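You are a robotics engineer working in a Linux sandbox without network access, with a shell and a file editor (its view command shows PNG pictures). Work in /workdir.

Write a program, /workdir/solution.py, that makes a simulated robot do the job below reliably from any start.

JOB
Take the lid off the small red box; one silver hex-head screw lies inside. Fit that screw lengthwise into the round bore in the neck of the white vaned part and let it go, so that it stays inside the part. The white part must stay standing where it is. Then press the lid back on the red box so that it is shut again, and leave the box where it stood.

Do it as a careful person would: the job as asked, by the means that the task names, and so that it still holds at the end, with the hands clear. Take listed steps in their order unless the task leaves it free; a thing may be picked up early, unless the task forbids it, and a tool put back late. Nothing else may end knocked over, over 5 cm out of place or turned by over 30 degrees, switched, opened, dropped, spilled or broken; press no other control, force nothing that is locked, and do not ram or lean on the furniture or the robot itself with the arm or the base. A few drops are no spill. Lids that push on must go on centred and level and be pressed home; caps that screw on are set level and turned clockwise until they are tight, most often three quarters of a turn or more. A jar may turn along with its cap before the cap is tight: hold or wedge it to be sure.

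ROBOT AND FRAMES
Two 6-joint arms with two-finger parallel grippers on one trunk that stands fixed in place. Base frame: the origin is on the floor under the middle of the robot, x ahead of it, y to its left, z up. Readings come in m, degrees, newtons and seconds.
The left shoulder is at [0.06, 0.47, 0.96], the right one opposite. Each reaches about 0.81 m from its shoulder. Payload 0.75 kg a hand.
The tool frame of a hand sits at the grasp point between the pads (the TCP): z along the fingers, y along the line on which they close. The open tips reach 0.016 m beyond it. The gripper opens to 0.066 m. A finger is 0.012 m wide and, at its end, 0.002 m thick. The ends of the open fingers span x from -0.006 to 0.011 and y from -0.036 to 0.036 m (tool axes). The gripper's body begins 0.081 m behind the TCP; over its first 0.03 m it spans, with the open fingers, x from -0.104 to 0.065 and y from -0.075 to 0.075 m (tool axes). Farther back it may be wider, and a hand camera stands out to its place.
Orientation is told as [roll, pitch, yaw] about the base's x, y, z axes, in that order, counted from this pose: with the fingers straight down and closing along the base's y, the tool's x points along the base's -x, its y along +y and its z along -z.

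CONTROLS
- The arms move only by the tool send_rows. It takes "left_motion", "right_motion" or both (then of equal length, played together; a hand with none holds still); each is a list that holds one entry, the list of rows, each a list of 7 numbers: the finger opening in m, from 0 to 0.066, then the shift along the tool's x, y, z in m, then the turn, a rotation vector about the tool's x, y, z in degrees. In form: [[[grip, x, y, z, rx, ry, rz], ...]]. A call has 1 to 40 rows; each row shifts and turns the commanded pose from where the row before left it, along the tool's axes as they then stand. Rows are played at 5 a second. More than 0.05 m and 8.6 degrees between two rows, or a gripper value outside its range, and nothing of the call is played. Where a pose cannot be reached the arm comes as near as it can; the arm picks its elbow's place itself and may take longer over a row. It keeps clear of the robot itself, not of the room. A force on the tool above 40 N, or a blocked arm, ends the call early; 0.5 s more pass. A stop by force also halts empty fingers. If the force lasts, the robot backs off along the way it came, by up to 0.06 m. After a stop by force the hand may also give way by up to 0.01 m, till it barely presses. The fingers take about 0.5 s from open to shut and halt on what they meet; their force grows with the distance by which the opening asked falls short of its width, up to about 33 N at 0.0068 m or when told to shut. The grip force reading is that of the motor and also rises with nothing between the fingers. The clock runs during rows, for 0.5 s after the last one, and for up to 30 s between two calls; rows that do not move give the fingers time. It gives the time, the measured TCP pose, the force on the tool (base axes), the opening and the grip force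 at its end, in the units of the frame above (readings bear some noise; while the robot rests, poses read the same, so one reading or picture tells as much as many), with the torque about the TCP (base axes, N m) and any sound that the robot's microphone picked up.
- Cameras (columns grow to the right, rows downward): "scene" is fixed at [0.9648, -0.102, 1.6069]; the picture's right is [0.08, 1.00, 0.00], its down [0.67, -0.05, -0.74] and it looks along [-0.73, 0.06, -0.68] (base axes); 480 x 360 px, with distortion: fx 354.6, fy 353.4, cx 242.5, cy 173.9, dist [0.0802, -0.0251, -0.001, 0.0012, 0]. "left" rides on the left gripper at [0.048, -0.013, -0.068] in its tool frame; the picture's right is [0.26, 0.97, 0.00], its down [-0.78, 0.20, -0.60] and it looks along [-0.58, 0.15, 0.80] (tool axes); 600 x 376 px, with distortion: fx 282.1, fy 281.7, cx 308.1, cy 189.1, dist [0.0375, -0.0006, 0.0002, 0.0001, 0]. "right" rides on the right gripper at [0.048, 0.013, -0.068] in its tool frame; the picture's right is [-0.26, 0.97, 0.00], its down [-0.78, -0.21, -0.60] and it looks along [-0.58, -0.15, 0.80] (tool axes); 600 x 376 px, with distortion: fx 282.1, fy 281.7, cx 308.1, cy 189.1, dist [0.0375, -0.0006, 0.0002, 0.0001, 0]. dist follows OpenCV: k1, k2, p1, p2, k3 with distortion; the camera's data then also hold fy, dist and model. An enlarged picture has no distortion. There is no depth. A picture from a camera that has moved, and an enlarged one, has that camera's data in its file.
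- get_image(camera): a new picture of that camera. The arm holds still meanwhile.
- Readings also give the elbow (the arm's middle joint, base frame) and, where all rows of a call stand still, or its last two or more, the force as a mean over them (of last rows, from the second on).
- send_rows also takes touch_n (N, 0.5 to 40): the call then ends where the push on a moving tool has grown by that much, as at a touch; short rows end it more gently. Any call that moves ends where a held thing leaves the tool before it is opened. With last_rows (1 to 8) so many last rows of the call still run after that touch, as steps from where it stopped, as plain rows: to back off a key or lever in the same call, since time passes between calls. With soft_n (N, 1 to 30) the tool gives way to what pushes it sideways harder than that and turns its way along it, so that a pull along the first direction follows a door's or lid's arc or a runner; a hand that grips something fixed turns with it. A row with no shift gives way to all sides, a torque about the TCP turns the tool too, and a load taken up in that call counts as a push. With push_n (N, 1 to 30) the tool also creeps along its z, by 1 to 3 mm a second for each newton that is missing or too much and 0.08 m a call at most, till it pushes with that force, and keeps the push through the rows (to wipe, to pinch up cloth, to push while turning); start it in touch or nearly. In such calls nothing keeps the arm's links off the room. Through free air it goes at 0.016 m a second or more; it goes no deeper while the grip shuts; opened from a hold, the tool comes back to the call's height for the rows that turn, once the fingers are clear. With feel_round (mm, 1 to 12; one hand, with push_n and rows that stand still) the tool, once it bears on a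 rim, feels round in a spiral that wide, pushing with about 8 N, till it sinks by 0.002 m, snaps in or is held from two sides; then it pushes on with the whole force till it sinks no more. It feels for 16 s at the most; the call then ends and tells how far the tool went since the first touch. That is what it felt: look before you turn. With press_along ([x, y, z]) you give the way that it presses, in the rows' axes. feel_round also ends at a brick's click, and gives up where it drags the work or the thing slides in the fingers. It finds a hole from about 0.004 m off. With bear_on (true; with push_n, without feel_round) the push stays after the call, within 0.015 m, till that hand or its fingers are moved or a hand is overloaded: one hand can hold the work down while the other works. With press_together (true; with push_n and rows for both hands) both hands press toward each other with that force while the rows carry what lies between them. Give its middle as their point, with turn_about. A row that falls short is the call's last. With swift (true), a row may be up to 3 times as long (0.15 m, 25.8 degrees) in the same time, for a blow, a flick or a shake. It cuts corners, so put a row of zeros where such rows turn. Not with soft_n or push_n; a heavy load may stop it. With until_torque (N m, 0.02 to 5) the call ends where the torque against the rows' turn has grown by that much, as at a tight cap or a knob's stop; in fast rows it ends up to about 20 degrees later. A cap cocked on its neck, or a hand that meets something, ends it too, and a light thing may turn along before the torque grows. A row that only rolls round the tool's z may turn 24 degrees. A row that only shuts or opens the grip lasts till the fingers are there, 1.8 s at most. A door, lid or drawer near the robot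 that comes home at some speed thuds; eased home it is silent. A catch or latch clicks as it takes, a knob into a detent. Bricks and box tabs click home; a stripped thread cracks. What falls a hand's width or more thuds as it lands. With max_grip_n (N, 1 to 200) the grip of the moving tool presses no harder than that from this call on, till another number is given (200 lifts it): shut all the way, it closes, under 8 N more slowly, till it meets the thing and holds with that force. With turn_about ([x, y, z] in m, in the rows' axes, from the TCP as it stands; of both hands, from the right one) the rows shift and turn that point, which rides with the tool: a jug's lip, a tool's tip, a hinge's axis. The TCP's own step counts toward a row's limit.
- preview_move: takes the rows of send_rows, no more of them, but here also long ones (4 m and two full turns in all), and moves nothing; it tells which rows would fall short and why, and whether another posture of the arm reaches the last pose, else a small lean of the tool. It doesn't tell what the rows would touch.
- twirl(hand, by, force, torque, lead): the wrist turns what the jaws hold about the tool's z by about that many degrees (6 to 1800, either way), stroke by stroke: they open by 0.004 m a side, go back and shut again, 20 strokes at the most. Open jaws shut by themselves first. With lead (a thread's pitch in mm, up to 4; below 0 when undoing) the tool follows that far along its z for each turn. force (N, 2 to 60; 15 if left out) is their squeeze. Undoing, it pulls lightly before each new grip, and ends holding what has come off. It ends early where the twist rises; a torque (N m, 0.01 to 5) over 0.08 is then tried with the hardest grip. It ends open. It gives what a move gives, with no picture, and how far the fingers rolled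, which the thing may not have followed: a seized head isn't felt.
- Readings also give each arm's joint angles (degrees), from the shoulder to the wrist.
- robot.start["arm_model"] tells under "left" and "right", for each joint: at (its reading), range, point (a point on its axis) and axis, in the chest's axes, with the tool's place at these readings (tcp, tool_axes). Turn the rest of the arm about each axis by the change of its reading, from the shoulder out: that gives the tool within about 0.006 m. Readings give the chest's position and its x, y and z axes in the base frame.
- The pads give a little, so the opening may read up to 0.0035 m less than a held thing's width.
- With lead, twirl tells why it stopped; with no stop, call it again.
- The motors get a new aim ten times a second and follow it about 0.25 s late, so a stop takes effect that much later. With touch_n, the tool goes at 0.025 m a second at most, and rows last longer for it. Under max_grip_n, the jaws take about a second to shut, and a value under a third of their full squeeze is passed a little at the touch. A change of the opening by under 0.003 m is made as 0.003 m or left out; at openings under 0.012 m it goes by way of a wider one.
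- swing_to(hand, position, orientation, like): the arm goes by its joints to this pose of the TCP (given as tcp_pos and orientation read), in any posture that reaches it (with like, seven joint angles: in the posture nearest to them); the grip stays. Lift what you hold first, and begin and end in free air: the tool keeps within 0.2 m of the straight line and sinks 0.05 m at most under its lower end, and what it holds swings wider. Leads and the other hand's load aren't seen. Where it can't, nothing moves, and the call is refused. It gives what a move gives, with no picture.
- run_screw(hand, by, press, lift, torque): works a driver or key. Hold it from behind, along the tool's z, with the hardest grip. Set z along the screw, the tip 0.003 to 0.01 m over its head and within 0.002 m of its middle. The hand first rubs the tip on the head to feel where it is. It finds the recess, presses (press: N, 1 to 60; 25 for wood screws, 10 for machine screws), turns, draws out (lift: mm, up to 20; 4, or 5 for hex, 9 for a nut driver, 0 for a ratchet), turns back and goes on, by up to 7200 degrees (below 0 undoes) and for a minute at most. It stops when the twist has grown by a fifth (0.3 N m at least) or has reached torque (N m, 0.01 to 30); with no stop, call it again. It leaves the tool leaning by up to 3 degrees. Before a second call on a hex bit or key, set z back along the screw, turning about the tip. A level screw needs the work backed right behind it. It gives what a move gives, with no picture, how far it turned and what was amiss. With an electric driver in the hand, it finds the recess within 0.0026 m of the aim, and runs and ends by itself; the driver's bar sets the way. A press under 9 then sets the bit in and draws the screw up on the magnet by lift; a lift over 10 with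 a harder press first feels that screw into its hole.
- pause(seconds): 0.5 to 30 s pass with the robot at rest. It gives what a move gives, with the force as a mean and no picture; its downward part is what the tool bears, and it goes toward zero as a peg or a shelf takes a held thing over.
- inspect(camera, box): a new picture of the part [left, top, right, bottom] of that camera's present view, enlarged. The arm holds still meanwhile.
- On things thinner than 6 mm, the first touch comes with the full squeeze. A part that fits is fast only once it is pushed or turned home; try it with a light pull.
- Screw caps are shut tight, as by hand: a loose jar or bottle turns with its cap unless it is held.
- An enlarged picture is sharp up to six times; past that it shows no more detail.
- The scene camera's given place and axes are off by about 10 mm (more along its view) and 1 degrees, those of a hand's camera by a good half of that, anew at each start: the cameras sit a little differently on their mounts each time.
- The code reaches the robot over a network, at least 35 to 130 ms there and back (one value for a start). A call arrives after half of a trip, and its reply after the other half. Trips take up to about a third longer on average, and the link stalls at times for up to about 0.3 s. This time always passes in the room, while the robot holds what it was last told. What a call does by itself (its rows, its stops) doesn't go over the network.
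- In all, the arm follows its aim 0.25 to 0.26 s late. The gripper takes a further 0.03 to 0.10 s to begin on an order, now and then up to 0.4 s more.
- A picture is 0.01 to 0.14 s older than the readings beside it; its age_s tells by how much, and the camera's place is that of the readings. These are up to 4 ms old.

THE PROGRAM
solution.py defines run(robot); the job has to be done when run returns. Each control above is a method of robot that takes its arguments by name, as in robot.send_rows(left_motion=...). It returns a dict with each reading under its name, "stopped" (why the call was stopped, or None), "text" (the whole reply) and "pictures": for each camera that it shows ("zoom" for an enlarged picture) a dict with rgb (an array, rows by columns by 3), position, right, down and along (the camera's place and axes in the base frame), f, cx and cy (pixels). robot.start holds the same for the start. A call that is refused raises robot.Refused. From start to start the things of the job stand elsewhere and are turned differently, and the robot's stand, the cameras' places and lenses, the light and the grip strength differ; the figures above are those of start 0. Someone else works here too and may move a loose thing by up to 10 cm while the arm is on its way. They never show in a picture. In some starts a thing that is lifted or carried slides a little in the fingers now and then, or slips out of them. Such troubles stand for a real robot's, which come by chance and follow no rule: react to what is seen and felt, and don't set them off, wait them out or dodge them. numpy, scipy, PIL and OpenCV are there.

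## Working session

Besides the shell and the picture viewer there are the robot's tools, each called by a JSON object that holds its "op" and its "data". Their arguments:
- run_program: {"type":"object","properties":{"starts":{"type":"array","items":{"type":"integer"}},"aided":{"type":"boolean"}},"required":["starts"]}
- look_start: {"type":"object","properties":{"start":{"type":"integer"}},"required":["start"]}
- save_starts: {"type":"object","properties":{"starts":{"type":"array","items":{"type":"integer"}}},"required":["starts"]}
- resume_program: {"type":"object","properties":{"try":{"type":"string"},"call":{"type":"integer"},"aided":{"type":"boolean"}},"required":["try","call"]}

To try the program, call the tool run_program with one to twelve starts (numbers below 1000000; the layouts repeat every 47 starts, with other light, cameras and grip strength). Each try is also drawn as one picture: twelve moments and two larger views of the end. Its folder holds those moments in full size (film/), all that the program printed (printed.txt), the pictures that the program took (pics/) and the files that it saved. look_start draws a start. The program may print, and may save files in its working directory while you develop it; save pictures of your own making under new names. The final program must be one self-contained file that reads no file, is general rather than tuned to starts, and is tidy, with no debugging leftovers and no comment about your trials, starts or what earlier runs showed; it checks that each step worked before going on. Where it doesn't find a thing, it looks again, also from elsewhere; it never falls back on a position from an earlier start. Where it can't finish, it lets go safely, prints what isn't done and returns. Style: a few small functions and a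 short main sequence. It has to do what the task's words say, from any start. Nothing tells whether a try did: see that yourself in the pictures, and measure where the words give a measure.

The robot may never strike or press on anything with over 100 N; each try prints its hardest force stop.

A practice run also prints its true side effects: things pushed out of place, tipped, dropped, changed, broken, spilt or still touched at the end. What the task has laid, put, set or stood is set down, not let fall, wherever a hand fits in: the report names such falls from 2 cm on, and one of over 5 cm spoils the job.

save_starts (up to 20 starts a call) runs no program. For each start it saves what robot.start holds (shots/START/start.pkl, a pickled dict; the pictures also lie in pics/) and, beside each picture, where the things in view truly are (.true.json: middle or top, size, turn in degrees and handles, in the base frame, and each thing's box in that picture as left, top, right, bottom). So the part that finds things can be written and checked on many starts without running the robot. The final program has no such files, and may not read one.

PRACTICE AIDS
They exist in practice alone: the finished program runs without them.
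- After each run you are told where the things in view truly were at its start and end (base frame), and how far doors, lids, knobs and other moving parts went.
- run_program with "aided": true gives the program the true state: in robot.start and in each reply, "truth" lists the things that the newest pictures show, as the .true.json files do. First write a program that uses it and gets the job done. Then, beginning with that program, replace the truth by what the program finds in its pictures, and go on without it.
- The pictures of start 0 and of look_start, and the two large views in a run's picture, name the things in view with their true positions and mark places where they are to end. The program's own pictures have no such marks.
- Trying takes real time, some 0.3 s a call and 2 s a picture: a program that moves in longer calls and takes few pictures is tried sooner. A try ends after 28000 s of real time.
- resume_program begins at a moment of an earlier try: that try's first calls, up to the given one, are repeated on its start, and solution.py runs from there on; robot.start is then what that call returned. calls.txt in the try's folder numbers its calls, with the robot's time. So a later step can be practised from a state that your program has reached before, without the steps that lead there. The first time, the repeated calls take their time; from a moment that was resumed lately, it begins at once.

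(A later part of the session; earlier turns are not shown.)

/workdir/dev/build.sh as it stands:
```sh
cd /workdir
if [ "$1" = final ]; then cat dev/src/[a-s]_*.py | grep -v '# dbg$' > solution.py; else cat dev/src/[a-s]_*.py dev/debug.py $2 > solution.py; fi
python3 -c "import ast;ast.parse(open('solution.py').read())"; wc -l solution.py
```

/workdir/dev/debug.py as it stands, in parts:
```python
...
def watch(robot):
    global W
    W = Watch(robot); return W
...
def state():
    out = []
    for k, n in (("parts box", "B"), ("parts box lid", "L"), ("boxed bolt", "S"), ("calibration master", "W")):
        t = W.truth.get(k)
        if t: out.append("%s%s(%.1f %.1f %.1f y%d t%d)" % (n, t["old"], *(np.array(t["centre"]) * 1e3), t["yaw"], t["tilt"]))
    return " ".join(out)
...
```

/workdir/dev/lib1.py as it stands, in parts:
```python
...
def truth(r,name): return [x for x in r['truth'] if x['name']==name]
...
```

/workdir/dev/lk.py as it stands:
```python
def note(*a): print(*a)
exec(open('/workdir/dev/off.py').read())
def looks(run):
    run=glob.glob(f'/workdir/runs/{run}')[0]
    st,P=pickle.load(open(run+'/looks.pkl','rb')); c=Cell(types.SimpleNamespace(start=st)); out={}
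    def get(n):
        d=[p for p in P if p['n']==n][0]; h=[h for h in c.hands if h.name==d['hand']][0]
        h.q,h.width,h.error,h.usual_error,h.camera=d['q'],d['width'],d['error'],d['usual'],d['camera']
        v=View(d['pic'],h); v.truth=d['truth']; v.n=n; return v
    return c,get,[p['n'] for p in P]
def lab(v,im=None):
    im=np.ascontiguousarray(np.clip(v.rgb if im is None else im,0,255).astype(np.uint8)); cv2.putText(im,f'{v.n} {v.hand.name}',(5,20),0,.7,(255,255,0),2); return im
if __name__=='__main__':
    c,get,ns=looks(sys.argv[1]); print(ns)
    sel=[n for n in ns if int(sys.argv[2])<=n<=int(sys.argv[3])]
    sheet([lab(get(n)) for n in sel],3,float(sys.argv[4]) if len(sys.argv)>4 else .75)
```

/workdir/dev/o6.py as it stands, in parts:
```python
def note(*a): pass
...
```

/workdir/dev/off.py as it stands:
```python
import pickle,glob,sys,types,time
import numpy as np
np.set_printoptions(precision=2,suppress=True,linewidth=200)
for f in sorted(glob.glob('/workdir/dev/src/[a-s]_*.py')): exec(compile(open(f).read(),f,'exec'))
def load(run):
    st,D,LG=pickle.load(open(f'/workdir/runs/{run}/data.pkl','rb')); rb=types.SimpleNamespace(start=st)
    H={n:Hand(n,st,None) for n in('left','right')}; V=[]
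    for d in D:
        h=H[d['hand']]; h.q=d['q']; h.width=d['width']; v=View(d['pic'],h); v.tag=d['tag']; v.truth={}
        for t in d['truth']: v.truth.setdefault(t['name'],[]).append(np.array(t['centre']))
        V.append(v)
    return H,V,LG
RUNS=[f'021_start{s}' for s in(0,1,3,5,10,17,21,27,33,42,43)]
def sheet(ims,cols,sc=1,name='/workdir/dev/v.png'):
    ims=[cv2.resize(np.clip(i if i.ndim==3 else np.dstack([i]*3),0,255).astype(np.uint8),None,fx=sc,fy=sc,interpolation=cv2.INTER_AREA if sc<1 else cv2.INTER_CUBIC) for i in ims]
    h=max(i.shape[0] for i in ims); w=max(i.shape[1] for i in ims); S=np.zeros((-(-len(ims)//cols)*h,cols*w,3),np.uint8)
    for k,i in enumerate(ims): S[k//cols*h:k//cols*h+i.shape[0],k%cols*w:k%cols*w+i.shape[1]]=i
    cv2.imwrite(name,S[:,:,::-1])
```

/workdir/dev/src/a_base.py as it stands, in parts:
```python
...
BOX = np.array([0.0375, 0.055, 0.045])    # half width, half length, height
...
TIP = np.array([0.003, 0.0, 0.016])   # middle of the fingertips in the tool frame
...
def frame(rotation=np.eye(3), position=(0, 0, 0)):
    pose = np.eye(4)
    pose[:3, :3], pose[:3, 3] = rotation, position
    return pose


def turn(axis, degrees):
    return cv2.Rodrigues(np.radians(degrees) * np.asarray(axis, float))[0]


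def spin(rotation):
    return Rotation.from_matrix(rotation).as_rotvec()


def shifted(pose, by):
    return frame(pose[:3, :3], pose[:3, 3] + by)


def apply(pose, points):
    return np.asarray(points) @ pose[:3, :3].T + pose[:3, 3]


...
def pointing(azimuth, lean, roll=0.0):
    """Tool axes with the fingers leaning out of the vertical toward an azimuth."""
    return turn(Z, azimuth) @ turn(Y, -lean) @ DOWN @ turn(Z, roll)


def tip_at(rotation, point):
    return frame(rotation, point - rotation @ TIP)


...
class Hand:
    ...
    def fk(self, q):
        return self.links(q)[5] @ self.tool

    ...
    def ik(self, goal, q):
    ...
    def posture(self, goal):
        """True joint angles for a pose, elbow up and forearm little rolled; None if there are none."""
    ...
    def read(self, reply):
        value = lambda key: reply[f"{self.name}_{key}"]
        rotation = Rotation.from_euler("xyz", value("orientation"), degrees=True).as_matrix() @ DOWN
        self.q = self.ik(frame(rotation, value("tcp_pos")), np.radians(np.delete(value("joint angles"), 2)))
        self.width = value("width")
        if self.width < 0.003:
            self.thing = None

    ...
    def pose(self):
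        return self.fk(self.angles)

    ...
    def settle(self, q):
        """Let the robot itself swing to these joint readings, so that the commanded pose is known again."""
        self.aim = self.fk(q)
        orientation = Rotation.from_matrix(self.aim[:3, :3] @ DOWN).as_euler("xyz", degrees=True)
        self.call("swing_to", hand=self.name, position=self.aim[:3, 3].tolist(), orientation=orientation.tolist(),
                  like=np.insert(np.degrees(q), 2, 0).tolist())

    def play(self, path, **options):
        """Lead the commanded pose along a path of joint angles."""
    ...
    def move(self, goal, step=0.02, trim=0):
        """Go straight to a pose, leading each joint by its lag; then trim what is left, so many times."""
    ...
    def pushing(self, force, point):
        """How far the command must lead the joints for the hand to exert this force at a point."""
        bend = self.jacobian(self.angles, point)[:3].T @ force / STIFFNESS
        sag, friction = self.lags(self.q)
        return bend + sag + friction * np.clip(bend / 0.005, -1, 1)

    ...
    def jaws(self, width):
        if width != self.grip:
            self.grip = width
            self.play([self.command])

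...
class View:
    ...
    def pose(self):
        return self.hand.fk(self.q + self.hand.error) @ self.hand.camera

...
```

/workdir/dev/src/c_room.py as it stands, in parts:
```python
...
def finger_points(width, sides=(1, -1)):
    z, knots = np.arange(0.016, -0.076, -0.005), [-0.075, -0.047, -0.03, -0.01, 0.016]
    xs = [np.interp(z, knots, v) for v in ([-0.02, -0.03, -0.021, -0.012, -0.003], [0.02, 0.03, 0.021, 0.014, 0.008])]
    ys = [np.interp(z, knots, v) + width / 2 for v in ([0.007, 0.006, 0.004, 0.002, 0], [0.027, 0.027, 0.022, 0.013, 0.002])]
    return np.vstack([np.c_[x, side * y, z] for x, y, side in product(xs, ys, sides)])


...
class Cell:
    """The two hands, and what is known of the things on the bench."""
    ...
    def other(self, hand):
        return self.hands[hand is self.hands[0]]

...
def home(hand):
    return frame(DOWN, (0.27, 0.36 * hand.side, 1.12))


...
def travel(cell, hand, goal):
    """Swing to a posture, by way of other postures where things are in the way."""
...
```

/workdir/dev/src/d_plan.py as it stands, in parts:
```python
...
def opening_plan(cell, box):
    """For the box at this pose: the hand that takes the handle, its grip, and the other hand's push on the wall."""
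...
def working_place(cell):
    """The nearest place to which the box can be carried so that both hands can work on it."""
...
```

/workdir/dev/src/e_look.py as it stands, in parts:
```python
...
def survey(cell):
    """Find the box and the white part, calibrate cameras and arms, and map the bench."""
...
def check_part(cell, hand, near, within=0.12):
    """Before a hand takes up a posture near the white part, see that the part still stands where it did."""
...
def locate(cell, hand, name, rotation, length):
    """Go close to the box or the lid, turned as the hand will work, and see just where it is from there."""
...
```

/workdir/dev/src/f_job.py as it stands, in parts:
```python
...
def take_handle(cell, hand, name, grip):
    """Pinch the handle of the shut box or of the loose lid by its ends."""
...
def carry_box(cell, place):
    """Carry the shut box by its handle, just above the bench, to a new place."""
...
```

```bash
cd /workdir; for r in 068_start2 069_start5 070_start3 071_start2 072_start5 073_start3 074_start5 076_start5 080_start5 081_start1 082_start1 084_start5 086_start1 087_start4; do echo "=== $r"; awk '/^def run/{n=NR} {a[NR]=$0} END{for(i=n;i<=NR;i++)print a[i]}' runs/$r/solution.py | cut -c1-190 | tail -7; grep -v "^left_\|^right_\|^chest\|^time_s" runs/$r/printed.txt | tail -5 | cut -c1-170; done
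```

```text
=== 068_start2
def run(robot):
    x=X(robot)
    for i in range(14):
        if x.go(a=(0,1,0),show=i%2): break
6 (0, 1, 0) (0, 0, 0) A [ 1.5 -0.4  3.2] B [-1.7  0.4  0.4] b(436 112 806 y-90 t1) l(436 112 839 y-90 t1)  
8 (0, 1, 0) (0, 0, 0) A [2.4 0.2 4. ] B [-1.5  0.   0.5] b(437 112 807 y-90 t1) l(437 111 840 y-90 t1)  
10 (0, 1, 0) (0, 0, 0) A [3.4 0.7 4.3] B [-0.9 -0.5  0.5] b(438 111 807 y-90 t1) l(438 110 840 y-90 t1)  
12 (0, 1, 0) (0, 0, 0) A [4.7 1.9 3.3] B [ 0.  -1.3  0.6] b(439 110 806 y-90 t1) l(439 110 839 y-90 t1)  
14 (0, 1, 0) (0, 0, 0) A [5.3 2.5 3.3] B [ 0.3 -1.7  0.9] b(440 110 806 y-90 t1) l(440 109 839 y-90 t1)  
=== 069_start5
def run(robot):
    x=X(robot)
    for i in range(14):
        if x.go(a=(0,1,0),show=i%2): break
6 (0, 1, 0) (0, 0, 0) A [ 1.6 -0.5  3.3] B [-0.2  1.   0. ] b(437 120 807 y-90 t1) l(437 119 840 y-90 t1)  
8 (0, 1, 0) (0, 0, 0) A [3.2 0.4 2.5] B [ 0.7  0.  -0.1] b(439 119 806 y-90 t1) l(438 119 839 y-90 t1)  
10 (0, 1, 0) (0, 0, 0) A [4.2 1.  2.9] B [ 1.5 -0.7 -0.2] b(440 119 806 y-89 t1) l(440 118 839 y-89 t1)  
12 (0, 1, 0) (0, 0, 0) A [4.7 1.6 2.5] B [ 2.2 -1.3 -0.5] b(441 118 806 y-89 t1) l(440 118 839 y-89 t1)  
14 (0, 1, 0) (0, 0, 0) A [5.9 2.3 2.5] B [ 3.  -1.9 -0.9] b(442 118 806 y-89 t1) l(441 117 839 y-89 t1)  
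=== 070_start3
def run(robot):
    x=X(robot)
    for i in range(14):
        if x.go(a=(0,1,0),show=i%2): break
6 (0, 1, 0) (0, 0, 0) A [ 0.7 -1.   0.1] B [-0.6  1.1  2.7] b(432 -232 803 y-89 t1) l(432 -232 836 y-89 t1)  
8 (0, 1, 0) (0, 0, 0) A [ 2.  -0.9  0.5] B [-0.5  1.2  3.2] b(434 -232 803 y-89 t1) l(434 -232 836 y-89 t1)  
10 (0, 1, 0) (0, 0, 0) A [ 2.7 -0.7  0.6] B [0.1 1.  3.6] b(434 -232 803 y-89 t1) l(434 -231 836 y-89 t1)  
12 (0, 1, 0) (0, 0, 0) A [ 3.7 -0.2  0.6] B [1.2 0.7 4.2] b(435 -232 803 y-89 t1) l(435 -231 836 y-89 t1)  
14 (0, 1, 0) (0, 0, 0) A [4.9 0.6 0.8] B [ 2.3 -0.   4.5] b(437 -231 804 y-89 t1) l(437 -230 836 y-89 t1)  
=== 071_start2
    x=X(robot)
    x.go(a=(0,0,-4),n=2,pad=1)
    if x.go(a=(0,6,0),b=(0,6,0),n=3,pad=1): return
    for i in range(12):
        if x.go(a=(0,0,1),pad=1): return
    for i in range(12):
        if x.go(a=(0,0,-1.5),pad=1): return
1 (0, 0, -4) (0, 0, 0) A [ 0.1 -0.1  0. ] B [-0.5  0.1  0.1] b(435 112 803 y-90 t1) l(435 111 836 y-90 t1)  
2 (0, 6, 0) (0, 6, 0) A [ 3.3 -0.   2.3] B [-0.7  1.8  1.6] b(438 113 804 y-96 t1) l(438 111 838 y-90 t1) heard: pop 
=== 072_start5
def run(robot):
    x=X(robot)
    if x.go(a=(0,4,0),b=(0,4,0),n=2,pad=1): return
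    for i in range(10):
        if x.go(a=(1.5,0,0),b=(-1.5,0,0),pad=1): return
7 (1.5, 0, 0) (-1.5, 0, 0) A [10.5 -1.6  3.9] B [-7.7  1.9 -9.9] b(446 121 808 y-90 t1) l(446 121 841 y-90 t1)  
8 (1.5, 0, 0) (-1.5, 0, 0) A [12.7 -1.9  4. ] B [ -8.7   2.1 -10.6] b(449 121 807 y-90 t1) l(448 121 840 y-90 t1)  
9 (1.5, 0, 0) (-1.5, 0, 0) A [13.5 -1.7  3.6] B [-10.3   2.  -12. ] b(449 121 807 y-90 t1) l(449 121 840 y-90 t1)  
10 (1.5, 0, 0) (-1.5, 0, 0) A [14.6 -1.5  3. ] B [-12.4   2.1 -13.9] b(450 121 807 y-90 t1) l(450 121 840 y-90 t1)  
11 (1.5, 0, 0) (-1.5, 0, 0) A [15.6 -1.7  2.9] B [-16.    2.  -16.4] b(451 121 807 y-90 t1) l(451 121 839 y-90 t1)  
=== 073_start3
def run(robot):
    x=X(robot)
    if x.go(a=(0,4,0),b=(0,4,0),n=2,pad=1): return
    for i in range(10):
        if x.go(a=(1.5,0,0),b=(-1.5,0,0),pad=1): return
7 (1.5, 0, 0) (-1.5, 0, 0) A [ 8.3 -2.6  0.5] B [-8.4  3.2 -2.5] b(440 -234 803 y-89 t1) l(440 -233 836 y-89 t1)  
8 (1.5, 0, 0) (-1.5, 0, 0) A [10.5 -2.5  0.5] B [-10.3   3.3  -4.4] b(442 -234 803 y-89 t1) l(442 -233 836 y-89 t1)  
9 (1.5, 0, 0) (-1.5, 0, 0) A [13.  -2.5  0.5] B [-10.5   3.3  -4.2] b(444 -234 803 y-89 t1) l(444 -233 836 y-89 t1)  
10 (1.5, 0, 0) (-1.5, 0, 0) A [13.7 -2.2  0.7] B [-12.8   3.3  -4.4] b(445 -234 803 y-89 t1) l(445 -233 836 y-89 t1)  
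11 (1.5, 0, 0) (-1.5, 0, 0) A [15.2 -2.4  0.6] B [-14.8   3.4  -4. ] b(447 -234 803 y-88 t1) l(447 -233 836 y-88 t1)  
=== 074_start5
def run(robot):
    x=X(robot)
    if x.go(a=(0,-2,0),b=(0,-6,0),n=2,pad=1): return
    if x.go(b=(-27,0,0),n=3,pad=1): return
    if x.go(a=(0,2,0),b=(0,6,0),n=2,pad=1): return
    for i in range(8):
        if x.go(a=(0,2,0),b=(0,2,0),pad=1): return
7 (0, 2, 0) (0, 2, 0) A [ 3.6 -1.4  2.7] B [-27.8   2.3 -15.1] b(439 122 806 y-90 t2) l(439 121 839 y-90 t1)  
8 (0, 2, 0) (0, 2, 0) A [ 5.4 -2.3  1.9] B [-26.    3.6 -13.2] b(441 123 806 y-90 t2) l(441 122 838 y-90 t2)  
9 (0, 2, 0) (0, 2, 0) A [ 6.7 -2.8  1.9] B [-24.    4.4 -11.6] b(442 124 805 y-91 t2) l(442 122 838 y-90 t2)  
10 (0, 2, 0) (0, 2, 0) A [ 8.1 -3.3  1.8] B [-22.7   4.7 -10.6] b(444 124 805 y-91 t2) l(443 123 838 y-91 t2)  
11 (0, 2, 0) (0, 2, 0) A [ 9.1 -3.6  2. ] B [-20.7   5.3  -9.2] b(445 125 805 y-91 t3) l(444 123 838 y-91 t3)  
=== 076_start5
def run(robot):
    x=X(robot)
    if x.go(a=(0,2,10),b=(0,0,6),n=2,pad=1): return
    for N in (6,9,12,15,18,21):
        along=(x.R(x.B).T@[0,-x.sg,0]).tolist()
        if x.go(b=(0,0,-4),n=4,pad=2,only=x.B,push_n=N,press_along=along): break
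    print(x.S['text'][:300])
3 (0, 0, 0) (0, 0, -4) A [ 1.4 -6.3  2.7] B [ 3.1  6.9 -4.6] f [ 1.  9. -4.] [-13. -23.   7.] b(436 126 807 y-89 t2) l(436 125 839 y-89 t2)  
4 (0, 0, 0) (0, 0, -4) A [ 2.2 -9.7  3.3] B [ 6.1 10.9 -9.7] f [-7. 17. -4.] [-14. -25.   8.] b(437 130 807 y-89 t2) l(437 129 840 y-89 t2)  
5 (0, 0, 0) (0, 0, -4) A [  4.4 -12.4   3.8] B [  9.2  14.2 -15.5] f [-4. 17. -2.] [-14. -29.   8.] b(439 133 807 y-89 t2) l(439 132 840 y-89 t2)  
6 (0, 0, 0) (0, 0, -4) A [  6.6 -15.4   4.2] B [ 13.2  18.4 -21.8] f [-3. 17. -2.] [-13. -29.   7.] b(441 137 807 y-89 t3) l(442 135 840 y-89 t3)  
7 (0, 0, 0) (0, 0, -4) A [  9.5 -19.5   4.5] B [ 20.   24.1 -23.9] f [-2. 18. -2.] [-15. -35.   9.] b(444 142 807 y-88 t5) l(444 139 840 y-88 t5)  
=== 080_start5
def run(robot):
    x=X(robot)
    if x.go(a=(0,0,12),b=(0,-6,8),n=2,pad=1): return
    if x.go(b=(0,0,-7),n=2,pad=1): return
    for N in (1,1.5,2,2.5,3,3.5,4,5,6):
        along=(x.R(x.B).T@[0,-x.sg,0]).tolist()
        if x.go(b=(0,0,-3),n=6,pad=0,only=x.B,push_n=N,press_along=along): break
7 (0, 0, 0) (0, 0, -3) A [-1.  -3.5  4.1] B [ -1.    4.1 -16.3] f [ 3.  3. -5.] [-14. -18.   8.] b(434 123 808 y-90 t1) l(434 122 841 y-90 t1)  
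8 (0, 0, 0) (0, 0, -3) A [-0.1 -4.5  4.2] B [  0.5   5.1 -19.6] f [ 3.  2. -4.] [-13. -20.   8.] b(435 124 808 y-90 t1) l(435 124 841 y-90 t1)  
9 (0, 0, 0) (0, 0, -3) A [ 1.  -5.7  4.5] B [  2.2   6.6 -23.2] f [ 3.  4. -4.] [-14. -21.   8.] b(436 126 808 y-89 t1) l(436 125 841 y-89 t1)  
10 (0, 0, 0) (0, 0, -3) A [ 1.3 -6.5  4.8] B [  2.1   7.5 -25.7] f [ 3.  4. -3.] [-13. -21.   9.] b(436 126 808 y-89 t2) l(436 126 841 y-89 t1)  
11 (0, 0, 0) (0, 0, -3) A [ 1.1 -7.2  4.9] B [  2.8   8.1 -25.7] f [ 1.  6. -4.] [-10. -18.  10.] b(436 127 809 y-89 t2) l(436 126 842 y-89 t2)  
=== 081_start1
def run(robot):
    x=X(robot)
    if x.go(b=(0,0,-8),n=4,pad=1): return
    for i in range(6):
        if x.go(a=(0,2,0),pad=1): return
3 (0, 2, 0) (0, 0, 0) A [ 0.6 -0.7  1.5] B [-0.3  0.7 -9.1] f [-10. -17.   0.] [-6. 15.  8.] b(383 -114 804 y-90 t0) l(383 -113 837 y-90 t0)  
4 (0, 2, 0) (0, 0, 0) A [ 1.7 -0.7  3. ] B [-0.2  0.7 -9.1] f [-12. -20.  -1.] [-7. 13.  7.] b(384 -114 806 y-90 t1) l(384 -113 838 y-90 t0)  
5 (0, 2, 0) (0, 0, 0) A [2.7 0.1 3.6] B [ 0.5  0.3 -9.4] f [-12. -21.  -1.] [-5. 15.  6.] b(386 -113 806 y-90 t1) l(385 -113 839 y-90 t1)  
6 (0, 2, 0) (0, 0, 0) A [3.4 0.7 2.9] B [ 1.4 -0.1 -9.3] f [-11. -22.   1.] [-4. 14.  5.] b(387 -113 805 y-90 t1) l(386 -112 838 y-90 t1)  
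7 (0, 2, 0) (0, 0, 0) A [5.1 1.4 2.5] B [ 2.6 -0.8 -9.7] f [-12. -24.  -1.] [-3. 14.  5.] b(388 -112 805 y-90 t1) l(388 -111 838 y-90 t1)  
=== 082_start1
def run(robot):
    x=X(robot)
    if x.go(b=(0,0,12),n=4,pad=1): return
    for i in range(6):
        if x.go(a=(0,2,0),b=(0,1,0),pad=1): return
3 (0, 2, 0) (0, 1, 0) A [1.  0.3 2.4] B [-2.9 -0.  -3. ] f [-12. -17.  -1.] [ 0.  5. -5.] b(384 -113 805 y-90 t0) l(384 -113 838 y-90 t0)  
4 (0, 2, 0) (0, 1, 0) A [2.  0.7 3.3] B [-2.8 -0.1 -3.3] f [-12. -20.  -1.] [-2. 10. -4.] b(385 -113 806 y-90 t0) l(385 -112 839 y-90 t0)  
5 (0, 2, 0) (0, 1, 0) A [2.6 0.8 3.1] B [-2.4 -0.3 -3.2] f [-13. -20.  -1.] [-4. 14. -3.] b(385 -112 806 y-90 t1) l(385 -112 839 y-90 t1)  
6 (0, 2, 0) (0, 1, 0) A [3.6 0.9 2.8] B [-1.9 -0.3 -3. ] f [-12. -22.  -0.] [-6. 18. -1.] b(386 -112 805 y-90 t1) l(386 -112 838 y-90 t1)  
7 (0, 2, 0) (0, 1, 0) A [4.6 1.2 2. ] B [-0.6 -0.7 -2.7] f [-12. -24.   0.] [-8. 20. -0.] b(388 -112 805 y-90 t1) l(387 -112 838 y-90 t1)  
=== 084_start5
def run(robot):
    x=X(robot)
    along=lambda: (x.R(x.B).T@[0,-x.sg,0]).tolist()
    for N in (2,3,4,5,6,7,8,8,8,9,10,11,12):
        robot.get_image(camera=x.B)
        if x.go(b=(0,0,0.5),n=1,pad=0,only=x.B,push_n=N,press_along=along()): return
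6 (0, 0, 0) (0, 0, 0.5) A [ 4.1 -3.7  2.6] B [6.1 3.6 9. ] f [ 4.  2. -7.] [ -6. -14.  -3.] b(434 125 814 y-90 t2) l(434 124 847 y-90 t2)  
7 (0, 0, 0) (0, 0, 0.5) A [ 5.9 -5.8  2.7] B [ 9.3  5.7 13.7] f [ 5.  3. -7.] [ -8. -18.   1.] b(436 128 814 y-89 t2) l(436 127 847 y-89 t2)  
8 (0, 0, 0) (0, 0, 0.5) A [ 6.8 -7.2  3.1] B [11.6  6.9 16.1] f [ 6.  3. -6.] [-10. -20.   2.] b(437 129 814 y-89 t2) l(437 128 847 y-89 t2)  
9 (0, 0, 0) (0, 0, 0.5) A [ 7.2 -7.7  3.4] B [12.1  7.4 17.2] f [ 6.  4. -6.] [-10. -20.   2.] b(437 130 815 y-89 t2) l(438 128 847 y-89 t2)  
10 (0, 0, 0) (0, 0, 0.5) A [ 7.4 -7.6  3.8] B [12.   8.1 17.4] f [ 5.  4. -6.] [-11. -22.   2.] b(437 130 812 y-89 t1) l(438 129 848 y-89 t2) heard: pop 
=== 086_start1
    x=X(robot)
    along=lambda: (x.R(x.B).T@[0,-x.sg,0]).tolist()
    if x.go(a=(0,0,6),b=(0,0,8),n=2,pad=1): return
    for N in (4,6,8,8,8,8):
        if x.go(b=(0,0,3),n=3,pad=0,only=x.B,push_n=N,press_along=along()): return
    for i in range(8):
        if x.go(a=(0,1,3),b=(0,0,-2),n=2,pad=0): return
1 (0, 0, 6) (0, 0, 8) A [-1.4 -1.1  0.9] B [-3.4  1.2 -1.7] f [-4. -6. -5.] [-3.  7. -2.] b(381 -114 803 y-90 t1) l(381 -114 836 y-90 t1)  
2 (0, 0, 0) (0, 0, 3) A [-0.2 -3.   1.3] B [-0.8  3.7  0.4] f [ 0. -5. -3.] [-6. 16.  0.] b(382 -116 804 y-90 t1) l(382 -116 837 y-90 t1)  
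3 (0, 0, 0) (0, 0, 3) A [ 2.3 -5.7  1.6] B [3.  7.1 4.6] f [-0. -7. -1.] [-8. 22.  1.] b(385 -120 803 y-89 t0) l(385 -119 837 y-90 t1) heard: pop 
=== 087_start4
def run(robot):
    print({k:v for k,v in robot.start.items() if k.startswith('right')})
    cell=resumed(robot,(OPEN,OPEN),False); L,R=cell.hands
    print(R.pivots(R.q)[0]*1e3)
    L.settle(L.q)
    for az,lean in ((-80,80),(-60,85)):
        L.swing(L.posture(frame(pointing(az,lean),(0.28,0.05,1.12)))); L.look()
   TEXT 2 stops so far: 1
   TEXT 3 hardest press of base, trunk or arm so far: 36 N
   TEXT 3 stops so far: 1
   TEXT 5 hardest press of base, trunk or arm so far: 36 N
   TEXT 5 stops so far: 1
```

```bash
cd /workdir; cat > dev/o7.py <<'E'
__name__='x'; exec(open('/workdir/dev/lk.py').read())
import re
for run in ('092_start1 092_start6 095_start0 095_start2 095_start3 095_start4 095_start5 095_start6').split():
  c,get,ns=looks(run); T=open(f'/workdir/runs/{run}/printed.txt').read()
  ms=re.findall(r'plan (left|right) \[([^\]]*)\]',T)
  for name,q in ms[:1]+ms[3:4]:
    h=c.hands[name=='left']; q=np.radians([float(x) for x in q.split()]); P=h.fk(q); R=P[:3,:3]
    y=float(re.findall(r'pry from[^B]*B\([^y]*y(-?\d+)',T)[0])+90
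    R=turn(Z,-y)@R; az=np.degrees(np.arctan2(R[1,2],R[0,2])); lean=np.degrees(np.arccos(-R[2,2])); roll=np.degrees(spin(pointing(az,lean).T@R))[2]
    n=np.array([0,np.sign(R[1,2]),0])
    F=finger_points(0)@R.T; d=F@n; d-=d.max(); tip=F[d.argmax()]
    # highest point of finger within 2 mm of the wall
    zs=np.linspace(.016,-.01,200); pts=np.array([[np.interp(z,[-.03,.01719],xx),s*np.interp(z,[-.03,.01719],[.022,.002]),z] for z in zs for xx in([-.019,-.00185],[.0175,.008]) for s in(1,-1)])@R.T
    d=pts@n; d-=d.max(); tip=pts[d.argmax()]
    print(run,h.name,'az %.0f lean %.0f roll %.0f'%(az,lean,roll),'contact below lid by %.1f'%((pts[d>-.002,2].max()-tip[2])*1e3),'tip rel TIP z %.1f'%((tip-R@TIP)[2]*1e3), 'calls',len(re.findall(r'pry \d',T)))
E
python3 dev/o7.py
```

```text
Traceback (most recent call last):
  File "/workdir/dev/o7.py", line 7, in <module>
    h=c.hands[name=='left']; q=np.radians([float(x) for x in q.split()]); P=h.fk(q); R=P[:3,:3]
                                                                            ~~~~^^^
  File "/workdir/dev/src/a_base.py", line 122, in fk
    return self.links(q)[5] @ self.tool
           ~~~~~~~~~~^^^
  File "/workdir/dev/src/a_base.py", line 115, in links
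    a = (q - self.rest)[:, None, None]
         ~~^~~~~~~~~~~
ValueError: operands could not be broadcast together with shapes (2,) (6,) 
```

```bash
cd /workdir; sed -i "s/    h=c.hands\[name=='left'\]; q=/    if len(q.split())!=6: continue\n    h=c.hands[name=='left']; q=/" dev/o7.py; python3 dev/o7.py; grep "plan" runs/092_start[16]/printed.txt
```

```text
095_start0 right az 89 lean 62 roll 60 contact below lid by 3.0 tip rel TIP z 4.2 calls 1
095_start2 right az 90 lean 62 roll 60 contact below lid by 3.0 tip rel TIP z 4.3 calls 1
095_start3 left az -63 lean 62 roll -35 contact below lid by 3.7 tip rel TIP z 5.1 calls 3
095_start4 left az -74 lean 62 roll -35 contact below lid by 3.2 tip rel TIP z 5.1 calls 39
095_start4 left az -75 lean 62 roll -35 contact below lid by 3.2 tip rel TIP z 5.1 calls 39
095_start5 right az 91 lean 62 roll 60 contact below lid by 3.0 tip rel TIP z 4.2 calls 3
095_start6 right az 90 lean 62 roll 60 contact below lid by 3.0 tip rel TIP z 4.2 calls 2
runs/092_start1/printed.txt: 45 plan right [-0.  0.] -1 [ 59.7  38.3 104.8  -6.  -25.2  64.1]
runs/092_start6/printed.txt: 46 plan left [0. 0.] 0 [ 28.3  40.2 100.7 -87.8 -50.9 105.6]
runs/092_start6/printed.txt: 48 plan left [0. 0.] 0 [ 28.3  40.2 100.7 -87.8 -50.9 105.6]
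```

```bash
cd /workdir; cat > dev/t.py <<'E'
def tr(k): return np.array(W.truth[k]["centre"])
def run(robot):
    robot = watch(robot); cell = Cell(robot)
    for hand in cell.hands: hand.settle(hand.posture(home(hand)))
    survey(cell)
    if opening_plan(cell, cell.box) is None: carry_box(cell, working_place(cell))
    A, grip, push0, inward0 = opening_plan(cell, cell.box); B = cell.other(A)
    take_handle(cell, A, "box", grip); base = A.pose; end = -inward0[1]
    check_part(cell, B, B.posture(cell.box @ push0))
    locate(cell, B, "box", (cell.box @ push0)[:3, :3], 0.22); t0 = tr("parts box"); box0 = cell.box
    B.jaws(0)
    for lean, roll in product((62, 72, 54), (0, 35, -35, 60, -60, 85, -85, 120, -120, 180)):
        found = None
        for lift, skew in product((0.003, 0.012, 0.022), (0, 15, -15, 28, -28)):
            p = box0 @ tip_at(pointing(-90 * end + skew, lean, roll), -inward0 * (BOX[1] + 0.002) + (0.033 + lift) * Z)
            if cell.posture(B, p, 0, 0.012) is not None and cell.posture(B, shifted(p, -0.03 * box0[:3, :3] @ inward0), 0, 0.012) is not None:
                found = p; break
        if found is None: continue
        try:
            inward = box0[:3, :3] @ inward0
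            A.move(shifted(base, lift * Z), 0.005)
            travel(cell, B, B.posture(shifted(p, -0.03 * inward + 0.01 * Z)))
            p = shifted(p, (tr("parts box") - t0) * [1, 1, 0] + (tr("parts box")[2] - 0.8025 - lift) * Z)
            B.move(shifted(p, -0.012 * inward), trim=1); B.move(p, 0.005, trim=1)
            apart = lambda: apply(B.pose, TIP) - apply(A.pose, TIP)
            start, along, log = apart(), (B.aim[:3, :3].T @ inward).tolist(), []
            for force in (4, 6, 7, 8, 9, 10, 11):
                B.play([B.ik(shifted(B.aim, rise * Z), B.q) for rise in (0.001, 0.002)], push_n=force, press_along=along)
                log.append(round((apart() - start)[2] * 1e3, 1))
                if not cell.shut: break
            print("RESULT lean", lean, "roll", roll, "skew", skew, "lift", lift, "POP" if not cell.shut else "none", len(log), *log)
            B.aim = B.fk(B.q + B.pushing(force * inward, apply(B.pose, TIP)))
            B.move(shifted(p, -0.03 * inward), 0.01); B.settle(B.q)
        except Trouble as e:
            print("RESULT trouble", lean, roll, e); B.settle(B.q); B.move(shifted(B.pose, -0.03 * inward), 0.01); A.settle(A.q)
        for _ in range(4):
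            if cell.shut: break
            A.move(shifted(A.pose, (0.842 - tr("parts box lid")[2]) * Z), 0.005)
            for _ in range(2):
                yaw = W.truth["parts box"]["yaw"] - W.truth["parts box lid"]["yaw"]
                A.move(shifted(frame(turn(Z, yaw) @ A.pose[:3, :3], A.pose[:3, 3]), (tr("parts box") - tr("parts box lid")) * [1, 1, 0]), 0.004, trim=2)
            A.move(shifted(A.pose, (0.835 - tr("parts box lid")[2]) * Z), 0.004); rest = A.q
            for force in (5, 10):
                if not cell.shut: A.play([rest + A.pushing(-force * Z, A.pose[:3, 3])] * 2)
            note("reseat", cell.shut, state())
        if not cell.shut or A.width < 0.04: return
E
bash dev/build.sh dbg dev/t.py
```

```text
1454 solution.py
```

{"op": "run_program", "data": {"starts": [4,0], "aided": true}}

```text
start 4: the program ran to its end; ended at 738 s after 476 calls; force stops 0; side effects: red box/cap is still touched; picture: runs/098_start4/film.png
truly, at the start (base frame, m): parts box middle [0.43, -0.064, 0.802], turned -90.0 degrees; calibration master middle [0.486, 0.24, 0.86], turned 27.0 degrees; parts box lid middle [0.43, -0.064, 0.835], turned -90.0 degrees; wing nut middle [0.37, 0.286, 0.79], turned -90.0 degrees; data plug middle [0.6, 0.326, 1.226], turned -120.0 degrees; swirler casting middle [0.61, -0.085, 0.86], turned 170.0 degrees; green data cable middle [0.604, 0.391, 1.241]
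truly, at the end (base frame, m): parts box middle [0.433, -0.066, 0.803], turned -90.0 degrees; calibration master middle [0.486, 0.24, 0.86], turned 28.0 degrees; parts box lid middle [0.433, -0.066, 0.836], turned -89.0 degrees; swirler casting middle [0.61, -0.085, 0.86], turned 170.0 degrees; swirler casting middle [0.62, 0.055, 0.86], turned -170.0 degrees; wing nut middle [0.37, 0.286, 0.79], turned -90.0 degrees; blue component rack middle [0.785, -0.135, 0.83], turned -90.0 degrees; swirler casting middle [0.785, -0.258, 0.864], turned 180.0 degrees
7 t0)
177     route left 4
RESULT lean 62 roll -85 skew 15 lift 0.003 none 7 -0.6 1.6 6.6 8.0 8.8 9.7 10.0
193     route left 4
RESULT lean 62 roll 120 skew 15 lift 0.003 none 7 -2.4 1.0 5.9 9.0 9.2 9.6 9.3
   TEXT 207 heard: pop
218 reseat False B(442.0 -75.0 802.0 y-89 t0) L(442.0 -74.0 836.0 y-90 t0) W(486.0 240.0 860.0 y27 t0)
   TEXT 219 heard: snap
226 reseat True B(448.0 -70.0 803.0 y-87 t1) L(448.0 -70.0 836.0 y-88 t1) W(486.0 240.0 860.0 y27 t0)
227     route left 2
RESULT lean 62 roll 180 skew 15 lift 0.022 none 7 -0.6 0.8 5.5 6.7 6.5 6.4 7.1
241     route left 2
RESULT lean 72 roll 0 skew 15 lift 0.012 none 7 -0.9 -0.5 0.3 1.3 2.2 3.3 3.2
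   TEXT 268 heard: pop
RESULT lean 72 roll 35 skew 15 lift 0.012 POP 7 -0.8 -0.1 2.8 4.6 5.6 7.1 7.4
   TEXT 280 heard: snap
280 reseat True B(441.0 -80.0 802.0 y-88 t0) L(441.0 -80.0 836.0 y-87 t1) W(486.0 240.0 860.0 y27 t0)
281     route left 2
RESULT lean 72 roll -35 skew 15 lift 0.012 none 7 -0.4 0.4 1.0 2.2 3.2 3.9 5.3
RESULT lean 72 roll 60 skew 15 lift 0.022 none 7 -0.9 1.4 5.1 6.0 6.2 5.8 6.2
311     route left 3
   TEXT 321 heard: pop
RESULT lean 72 roll -60 skew 15 lift 0.022 POP 4 -0.2 1.9 5.7 6.7
332 reseat False B(437.0 -76.0 802.0 y-85 t0) L(438.0 -73.0 836.0 y-85 t0) W(486.0 240.0 860.0 y27 t0)
   TEXT 340 heard: snap
340 reseat True B(438.0 -75.0 802.0 y-85 t0) L(438.0 -75.0 835.0 y-85 t0) W(486.0 240.0 860.0 y27 t0)
341     route left 2
RESULT lean 72 roll 85 skew 15 lift 0.022 none 7 -0.2 1.7 4.4 8.1 9.3 10.0 10.2
RESULT lean 72 roll 120 skew 15 lift 0.022 none 7 2.2 4.5 7.4 7.2 7.4 7.8 7.3
370     route left 2
RESULT lean 54 roll 35 skew 15 lift 0.003 none 7 -1.3 2.4 7.4 8.5 8.7 8.8 9.1
   TEXT 393 heard: pop
RESULT lean 54 roll -35 skew 15 lift 0.003 POP 3 -0.4 3.3 7.4
405 reseat False B(433.0 -71.0 802.0 y-90 t0) L(435.0 -68.0 835.0 y-90 t0) W(486.0 240.0 860.0 y27 t0)
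415 reseat False B(434.0 -72.0 802.0 y-90 t0) L(434.0 -72.0 836.0 y-90 t0) W(486.0 240.0 860.0 y27 t0)
424 reseat False B(434.0 -72.0 802.0 y-90 t0) L(436.0 -71.0 836.0 y-90 t1) W(486.0 240.0 860.0 y27 t0)
   TEXT 425 heard: snap
430 reseat True B(438.0 -70.0 803.0 y-90 t0) L(438.0 -70.0 836.0 y-90 t1) W(486.0 240.0 860.0 y27 t0)
431     route left 2
RESULT lean 54 roll 60 skew 15 lift 0.003 none 7 -1.0 -0.5 1.4 3.3 4.1 6.0 7.4
446     route left 3
RESULT lean 54 roll -120 skew 28 lift 0.012 none 7 -0.3 3.8 8.6 8.8 8.9 8.8 9.1
462     route left 5
RESULT lean 54 roll 180 skew 15 lift 0.003 none 7 2.9 6.4 7.7 7.6 7.8 8.1 8.8

start 0: the program ran to its end; ended at 726 s after 453 calls; force stops 0; side effects: red box/cap is still touched; picture: runs/098_start0/film.png
truly, at the start (base frame, m): parts box middle [0.43, 0.073, 0.802], turned -90.0 degrees; calibration master middle [0.367, 0.327, 0.86], turned 79.0 degrees; parts box lid middle [0.43, 0.073, 0.835], turned -90.0 degrees; wing nut middle [0.37, 0.423, 0.79], turned -90.0 degrees
truly, at the end (base frame, m): parts box middle [0.432, 0.075, 0.803], turned -91.0 degrees; calibration master middle [0.367, 0.327, 0.86], turned 79.0 degrees; parts box lid middle [0.432, 0.075, 0.836], turned -91.0 degrees; swirler casting middle [0.62, 0.055, 0.86], turned -170.0 degrees; swirler casting middle [0.61, -0.085, 0.86], turned 170.0 degrees; wing nut middle [0.37, 0.423, 0.79], turned -90.0 degrees; blue component rack middle [0.785, -0.135, 0.83], turned -90.0 degrees
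7.0 327.0 860.0 y79 t0)
146     route right 2
RESULT lean 62 roll 85 skew 0 lift 0.003 none 7 3.3 8.5 8.7 8.6 8.9 8.8 9.1
161     route right 2
RESULT lean 62 roll -85 skew 0 lift 0.003 none 7 1.3 2.5 4.3 4.4 6.5 7.3 9.5
177     route right 3
RESULT lean 62 roll 120 skew -15 lift 0.003 none 7 0.4 0.2 0.6 1.0 2.2 3.3 4.7
193     route right 3
   TEXT 202 heard: pop
RESULT lean 62 roll -120 skew 0 lift 0.003 POP 3 1.5 4.3 4.1
   TEXT 209 heard: snap
209 reseat True B(439.0 81.0 803.0 y-86 t0) L(439.0 81.0 836.0 y-86 t1) W(367.0 327.0 860.0 y79 t0)
210     route right 2
RESULT lean 62 roll 180 skew 0 lift 0.022 none 7 4.1 7.0 7.0 6.9 6.9 6.8 6.8
225     route right 2
RESULT lean 72 roll 0 skew 0 lift 0.012 none 7 -0.4 2.8 6.0 6.0 6.0 5.9 6.0
RESULT lean 72 roll 35 skew 0 lift 0.012 none 7 0.0 3.1 5.5 6.6 6.6 6.6 6.4
255     route right 2
   TEXT 264 heard: pop
RESULT lean 72 roll -35 skew 0 lift 0.012 POP 4 -0.9 0.5 1.5 1.8
276 reseat False B(436.0 89.0 802.0 y-92 t0) L(436.0 88.0 836.0 y-92 t1) W(367.0 327.0 860.0 y79 t0)
286 reseat False B(435.0 90.0 802.0 y-92 t0) L(434.0 90.0 836.0 y-93 t0) W(367.0 327.0 860.0 y79 t0)
   TEXT 296 heard: snap
296 reseat True B(432.0 90.0 802.0 y-92 t0) L(432.0 90.0 835.0 y-92 t0) W(367.0 327.0 860.0 y79 t0)
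RESULT lean 72 roll 60 skew 0 lift 0.022 none 7 -0.2 0.2 0.3 1.0 2.8 3.6 4.7
312     route right 2
RESULT lean 72 roll -60 skew 0 lift 0.022 none 7 -0.3 2.4 2.8 3.5 3.4 4.7 6.3
327     route right 2
   TEXT 337 heard: pop
RESULT lean 72 roll 85 skew 0 lift 0.022 POP 5 -2.1 -0.4 -0.7 0.9 3.1
   TEXT 349 heard: snap
349 reseat True B(433.0 95.0 802.0 y-89 t0) L(433.0 95.0 835.0 y-89 t0) W(367.0 327.0 860.0 y79 t0)
350     route right 2
RESULT lean 72 roll -85 skew 0 lift 0.022 none 7 1.2 1.7 2.7 3.3 4.9 6.5 7.1
365     route right 2
RESULT lean 72 roll 120 skew 0 lift 0.022 none 7 -0.7 1.6 5.7 9.5 9.6 9.7 9.3
381     route right 2
   TEXT 389 heard: pop
RESULT lean 72 roll -120 skew 0 lift 0.022 POP 2 3.5 4.9
398 reseat False B(438.0 79.0 802.0 y-86 t0) L(438.0 79.0 836.0 y-86 t0) W(367.0 327.0 860.0 y79 t0)
   TEXT 407 heard: snap
407 reseat True B(438.0 79.0 802.0 y-86 t0) L(438.0 79.0 835.0 y-86 t0) W(367.0 327.0 860.0 y79 t0)
408     route right 2
RESULT lean 54 roll 0 skew 0 lift 0.012 none 7 -0.0 2.2 2.1 3.5 4.4 4.8 4.7
424     route right 2
RESULT lean 54 roll 35 skew 15 lift 0.003 none 7 0.2 3.1 2.9 4.5 4.7 4.6 4.8
439     route right 2
RESULT lean 54 roll -35 skew 0 lift 0.003 none 7 -0.6 3.5 5.7 6.0 6.3 6.6 7.4
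```

```bash
cd /workdir; for s in 4 0; do echo start $s; grep "RESULT\|reseat" runs/098_start$s/printed.txt | cut -c1-110 | head -16; done
```

```text
start 4
RESULT lean 62 roll 0 skew 15 lift 0.003 POP 5 0.5 1.1 2.2 3.0 4.1
 79 reseat False B(435.0 -71.0 802.0 y-94 t0) L(435.0 -71.0 836.0 y-92 t0) W(486.0 240.0 860.0 y27 t0)
 87 reseat True B(436.0 -70.0 803.0 y-98 t0) L(436.0 -70.0 836.0 y-97 t0) W(486.0 240.0 860.0 y27 t0)
RESULT lean 62 roll 35 skew 15 lift 0.003 none 7 1.9 2.3 2.6 4.2 4.8 5.3 5.4
RESULT lean 62 roll -35 skew 15 lift 0.003 none 7 -0.6 2.5 5.4 7.0 6.8 7.1 7.2
RESULT lean 62 roll 60 skew 15 lift 0.003 none 7 -0.4 2.4 5.3 6.4 7.0 7.3 7.3
RESULT lean 62 roll -60 skew 15 lift 0.003 none 7 1.4 1.8 1.5 2.4 3.4 4.9 5.6
RESULT lean 62 roll 85 skew 15 lift 0.003 POP 7 -1.5 0.5 4.2 8.5 10.1 11.1 11.4
170 reseat False B(439.0 -74.0 802.0 y-91 t0) L(439.0 -74.0 836.0 y-91 t1) W(486.0 240.0 860.0 y27 t0)
176 reseat True B(440.0 -73.0 803.0 y-91 t0) L(440.0 -73.0 835.0 y-91 t0) W(486.0 240.0 860.0 y27 t0)
RESULT lean 62 roll -85 skew 15 lift 0.003 none 7 -0.6 1.6 6.6 8.0 8.8 9.7 10.0
RESULT lean 62 roll 120 skew 15 lift 0.003 none 7 -2.4 1.0 5.9 9.0 9.2 9.6 9.3
218 reseat False B(442.0 -75.0 802.0 y-89 t0) L(442.0 -74.0 836.0 y-90 t0) W(486.0 240.0 860.0 y27 t0)
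226 reseat True B(448.0 -70.0 803.0 y-87 t1) L(448.0 -70.0 836.0 y-88 t1) W(486.0 240.0 860.0 y27 t0)
RESULT lean 62 roll 180 skew 15 lift 0.022 none 7 -0.6 0.8 5.5 6.7 6.5 6.4 7.1
RESULT lean 72 roll 0 skew 15 lift 0.012 none 7 -0.9 -0.5 0.3 1.3 2.2 3.3 3.2
start 0
RESULT lean 62 roll 0 skew 0 lift 0.003 POP 3 0.1 0.2 1.0
 78 reseat True B(434.0 83.0 802.0 y-89 t0) L(434.0 83.0 835.0 y-89 t1) W(367.0 327.0 860.0 y79 t0)
RESULT lean 62 roll 35 skew 0 lift 0.003 none 7 2.4 2.3 3.8 4.2 4.3 5.2 5.2
RESULT lean 62 roll -35 skew 0 lift 0.003 none 7 2.2 2.6 2.4 2.7 2.2 2.4 2.8
RESULT lean 62 roll 60 skew 0 lift 0.003 none 7 -0.8 2.5 7.0 6.6 6.9 6.8 7.1
RESULT lean 62 roll -60 skew 0 lift 0.003 POP 4 1.4 2.9 3.5 4.6
145 reseat True B(434.0 84.0 803.0 y-91 t0) L(434.0 84.0 835.0 y-91 t1) W(367.0 327.0 860.0 y79 t0)
RESULT lean 62 roll 85 skew 0 lift 0.003 none 7 3.3 8.5 8.7 8.6 8.9 8.8 9.1
RESULT lean 62 roll -85 skew 0 lift 0.003 none 7 1.3 2.5 4.3 4.4 6.5 7.3 9.5
RESULT lean 62 roll 120 skew -15 lift 0.003 none 7 0.4 0.2 0.6 1.0 2.2 3.3 4.7
RESULT lean 62 roll -120 skew 0 lift 0.003 POP 3 1.5 4.3 4.1
209 reseat True B(439.0 81.0 803.0 y-86 t0) L(439.0 81.0 836.0 y-86 t1) W(367.0 327.0 860.0 y79 t0)
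RESULT lean 62 roll 180 skew 0 lift 0.022 none 7 4.1 7.0 7.0 6.9 6.9 6.8 6.8
RESULT lean 72 roll 0 skew 0 lift 0.012 none 7 -0.4 2.8 6.0 6.0 6.0 5.9 6.0
RESULT lean 72 roll 35 skew 0 lift 0.012 none 7 0.0 3.1 5.5 6.6 6.6 6.6 6.4
RESULT lean 72 roll -35 skew 0 lift 0.012 POP 4 -0.9 0.5 1.5 1.8
```

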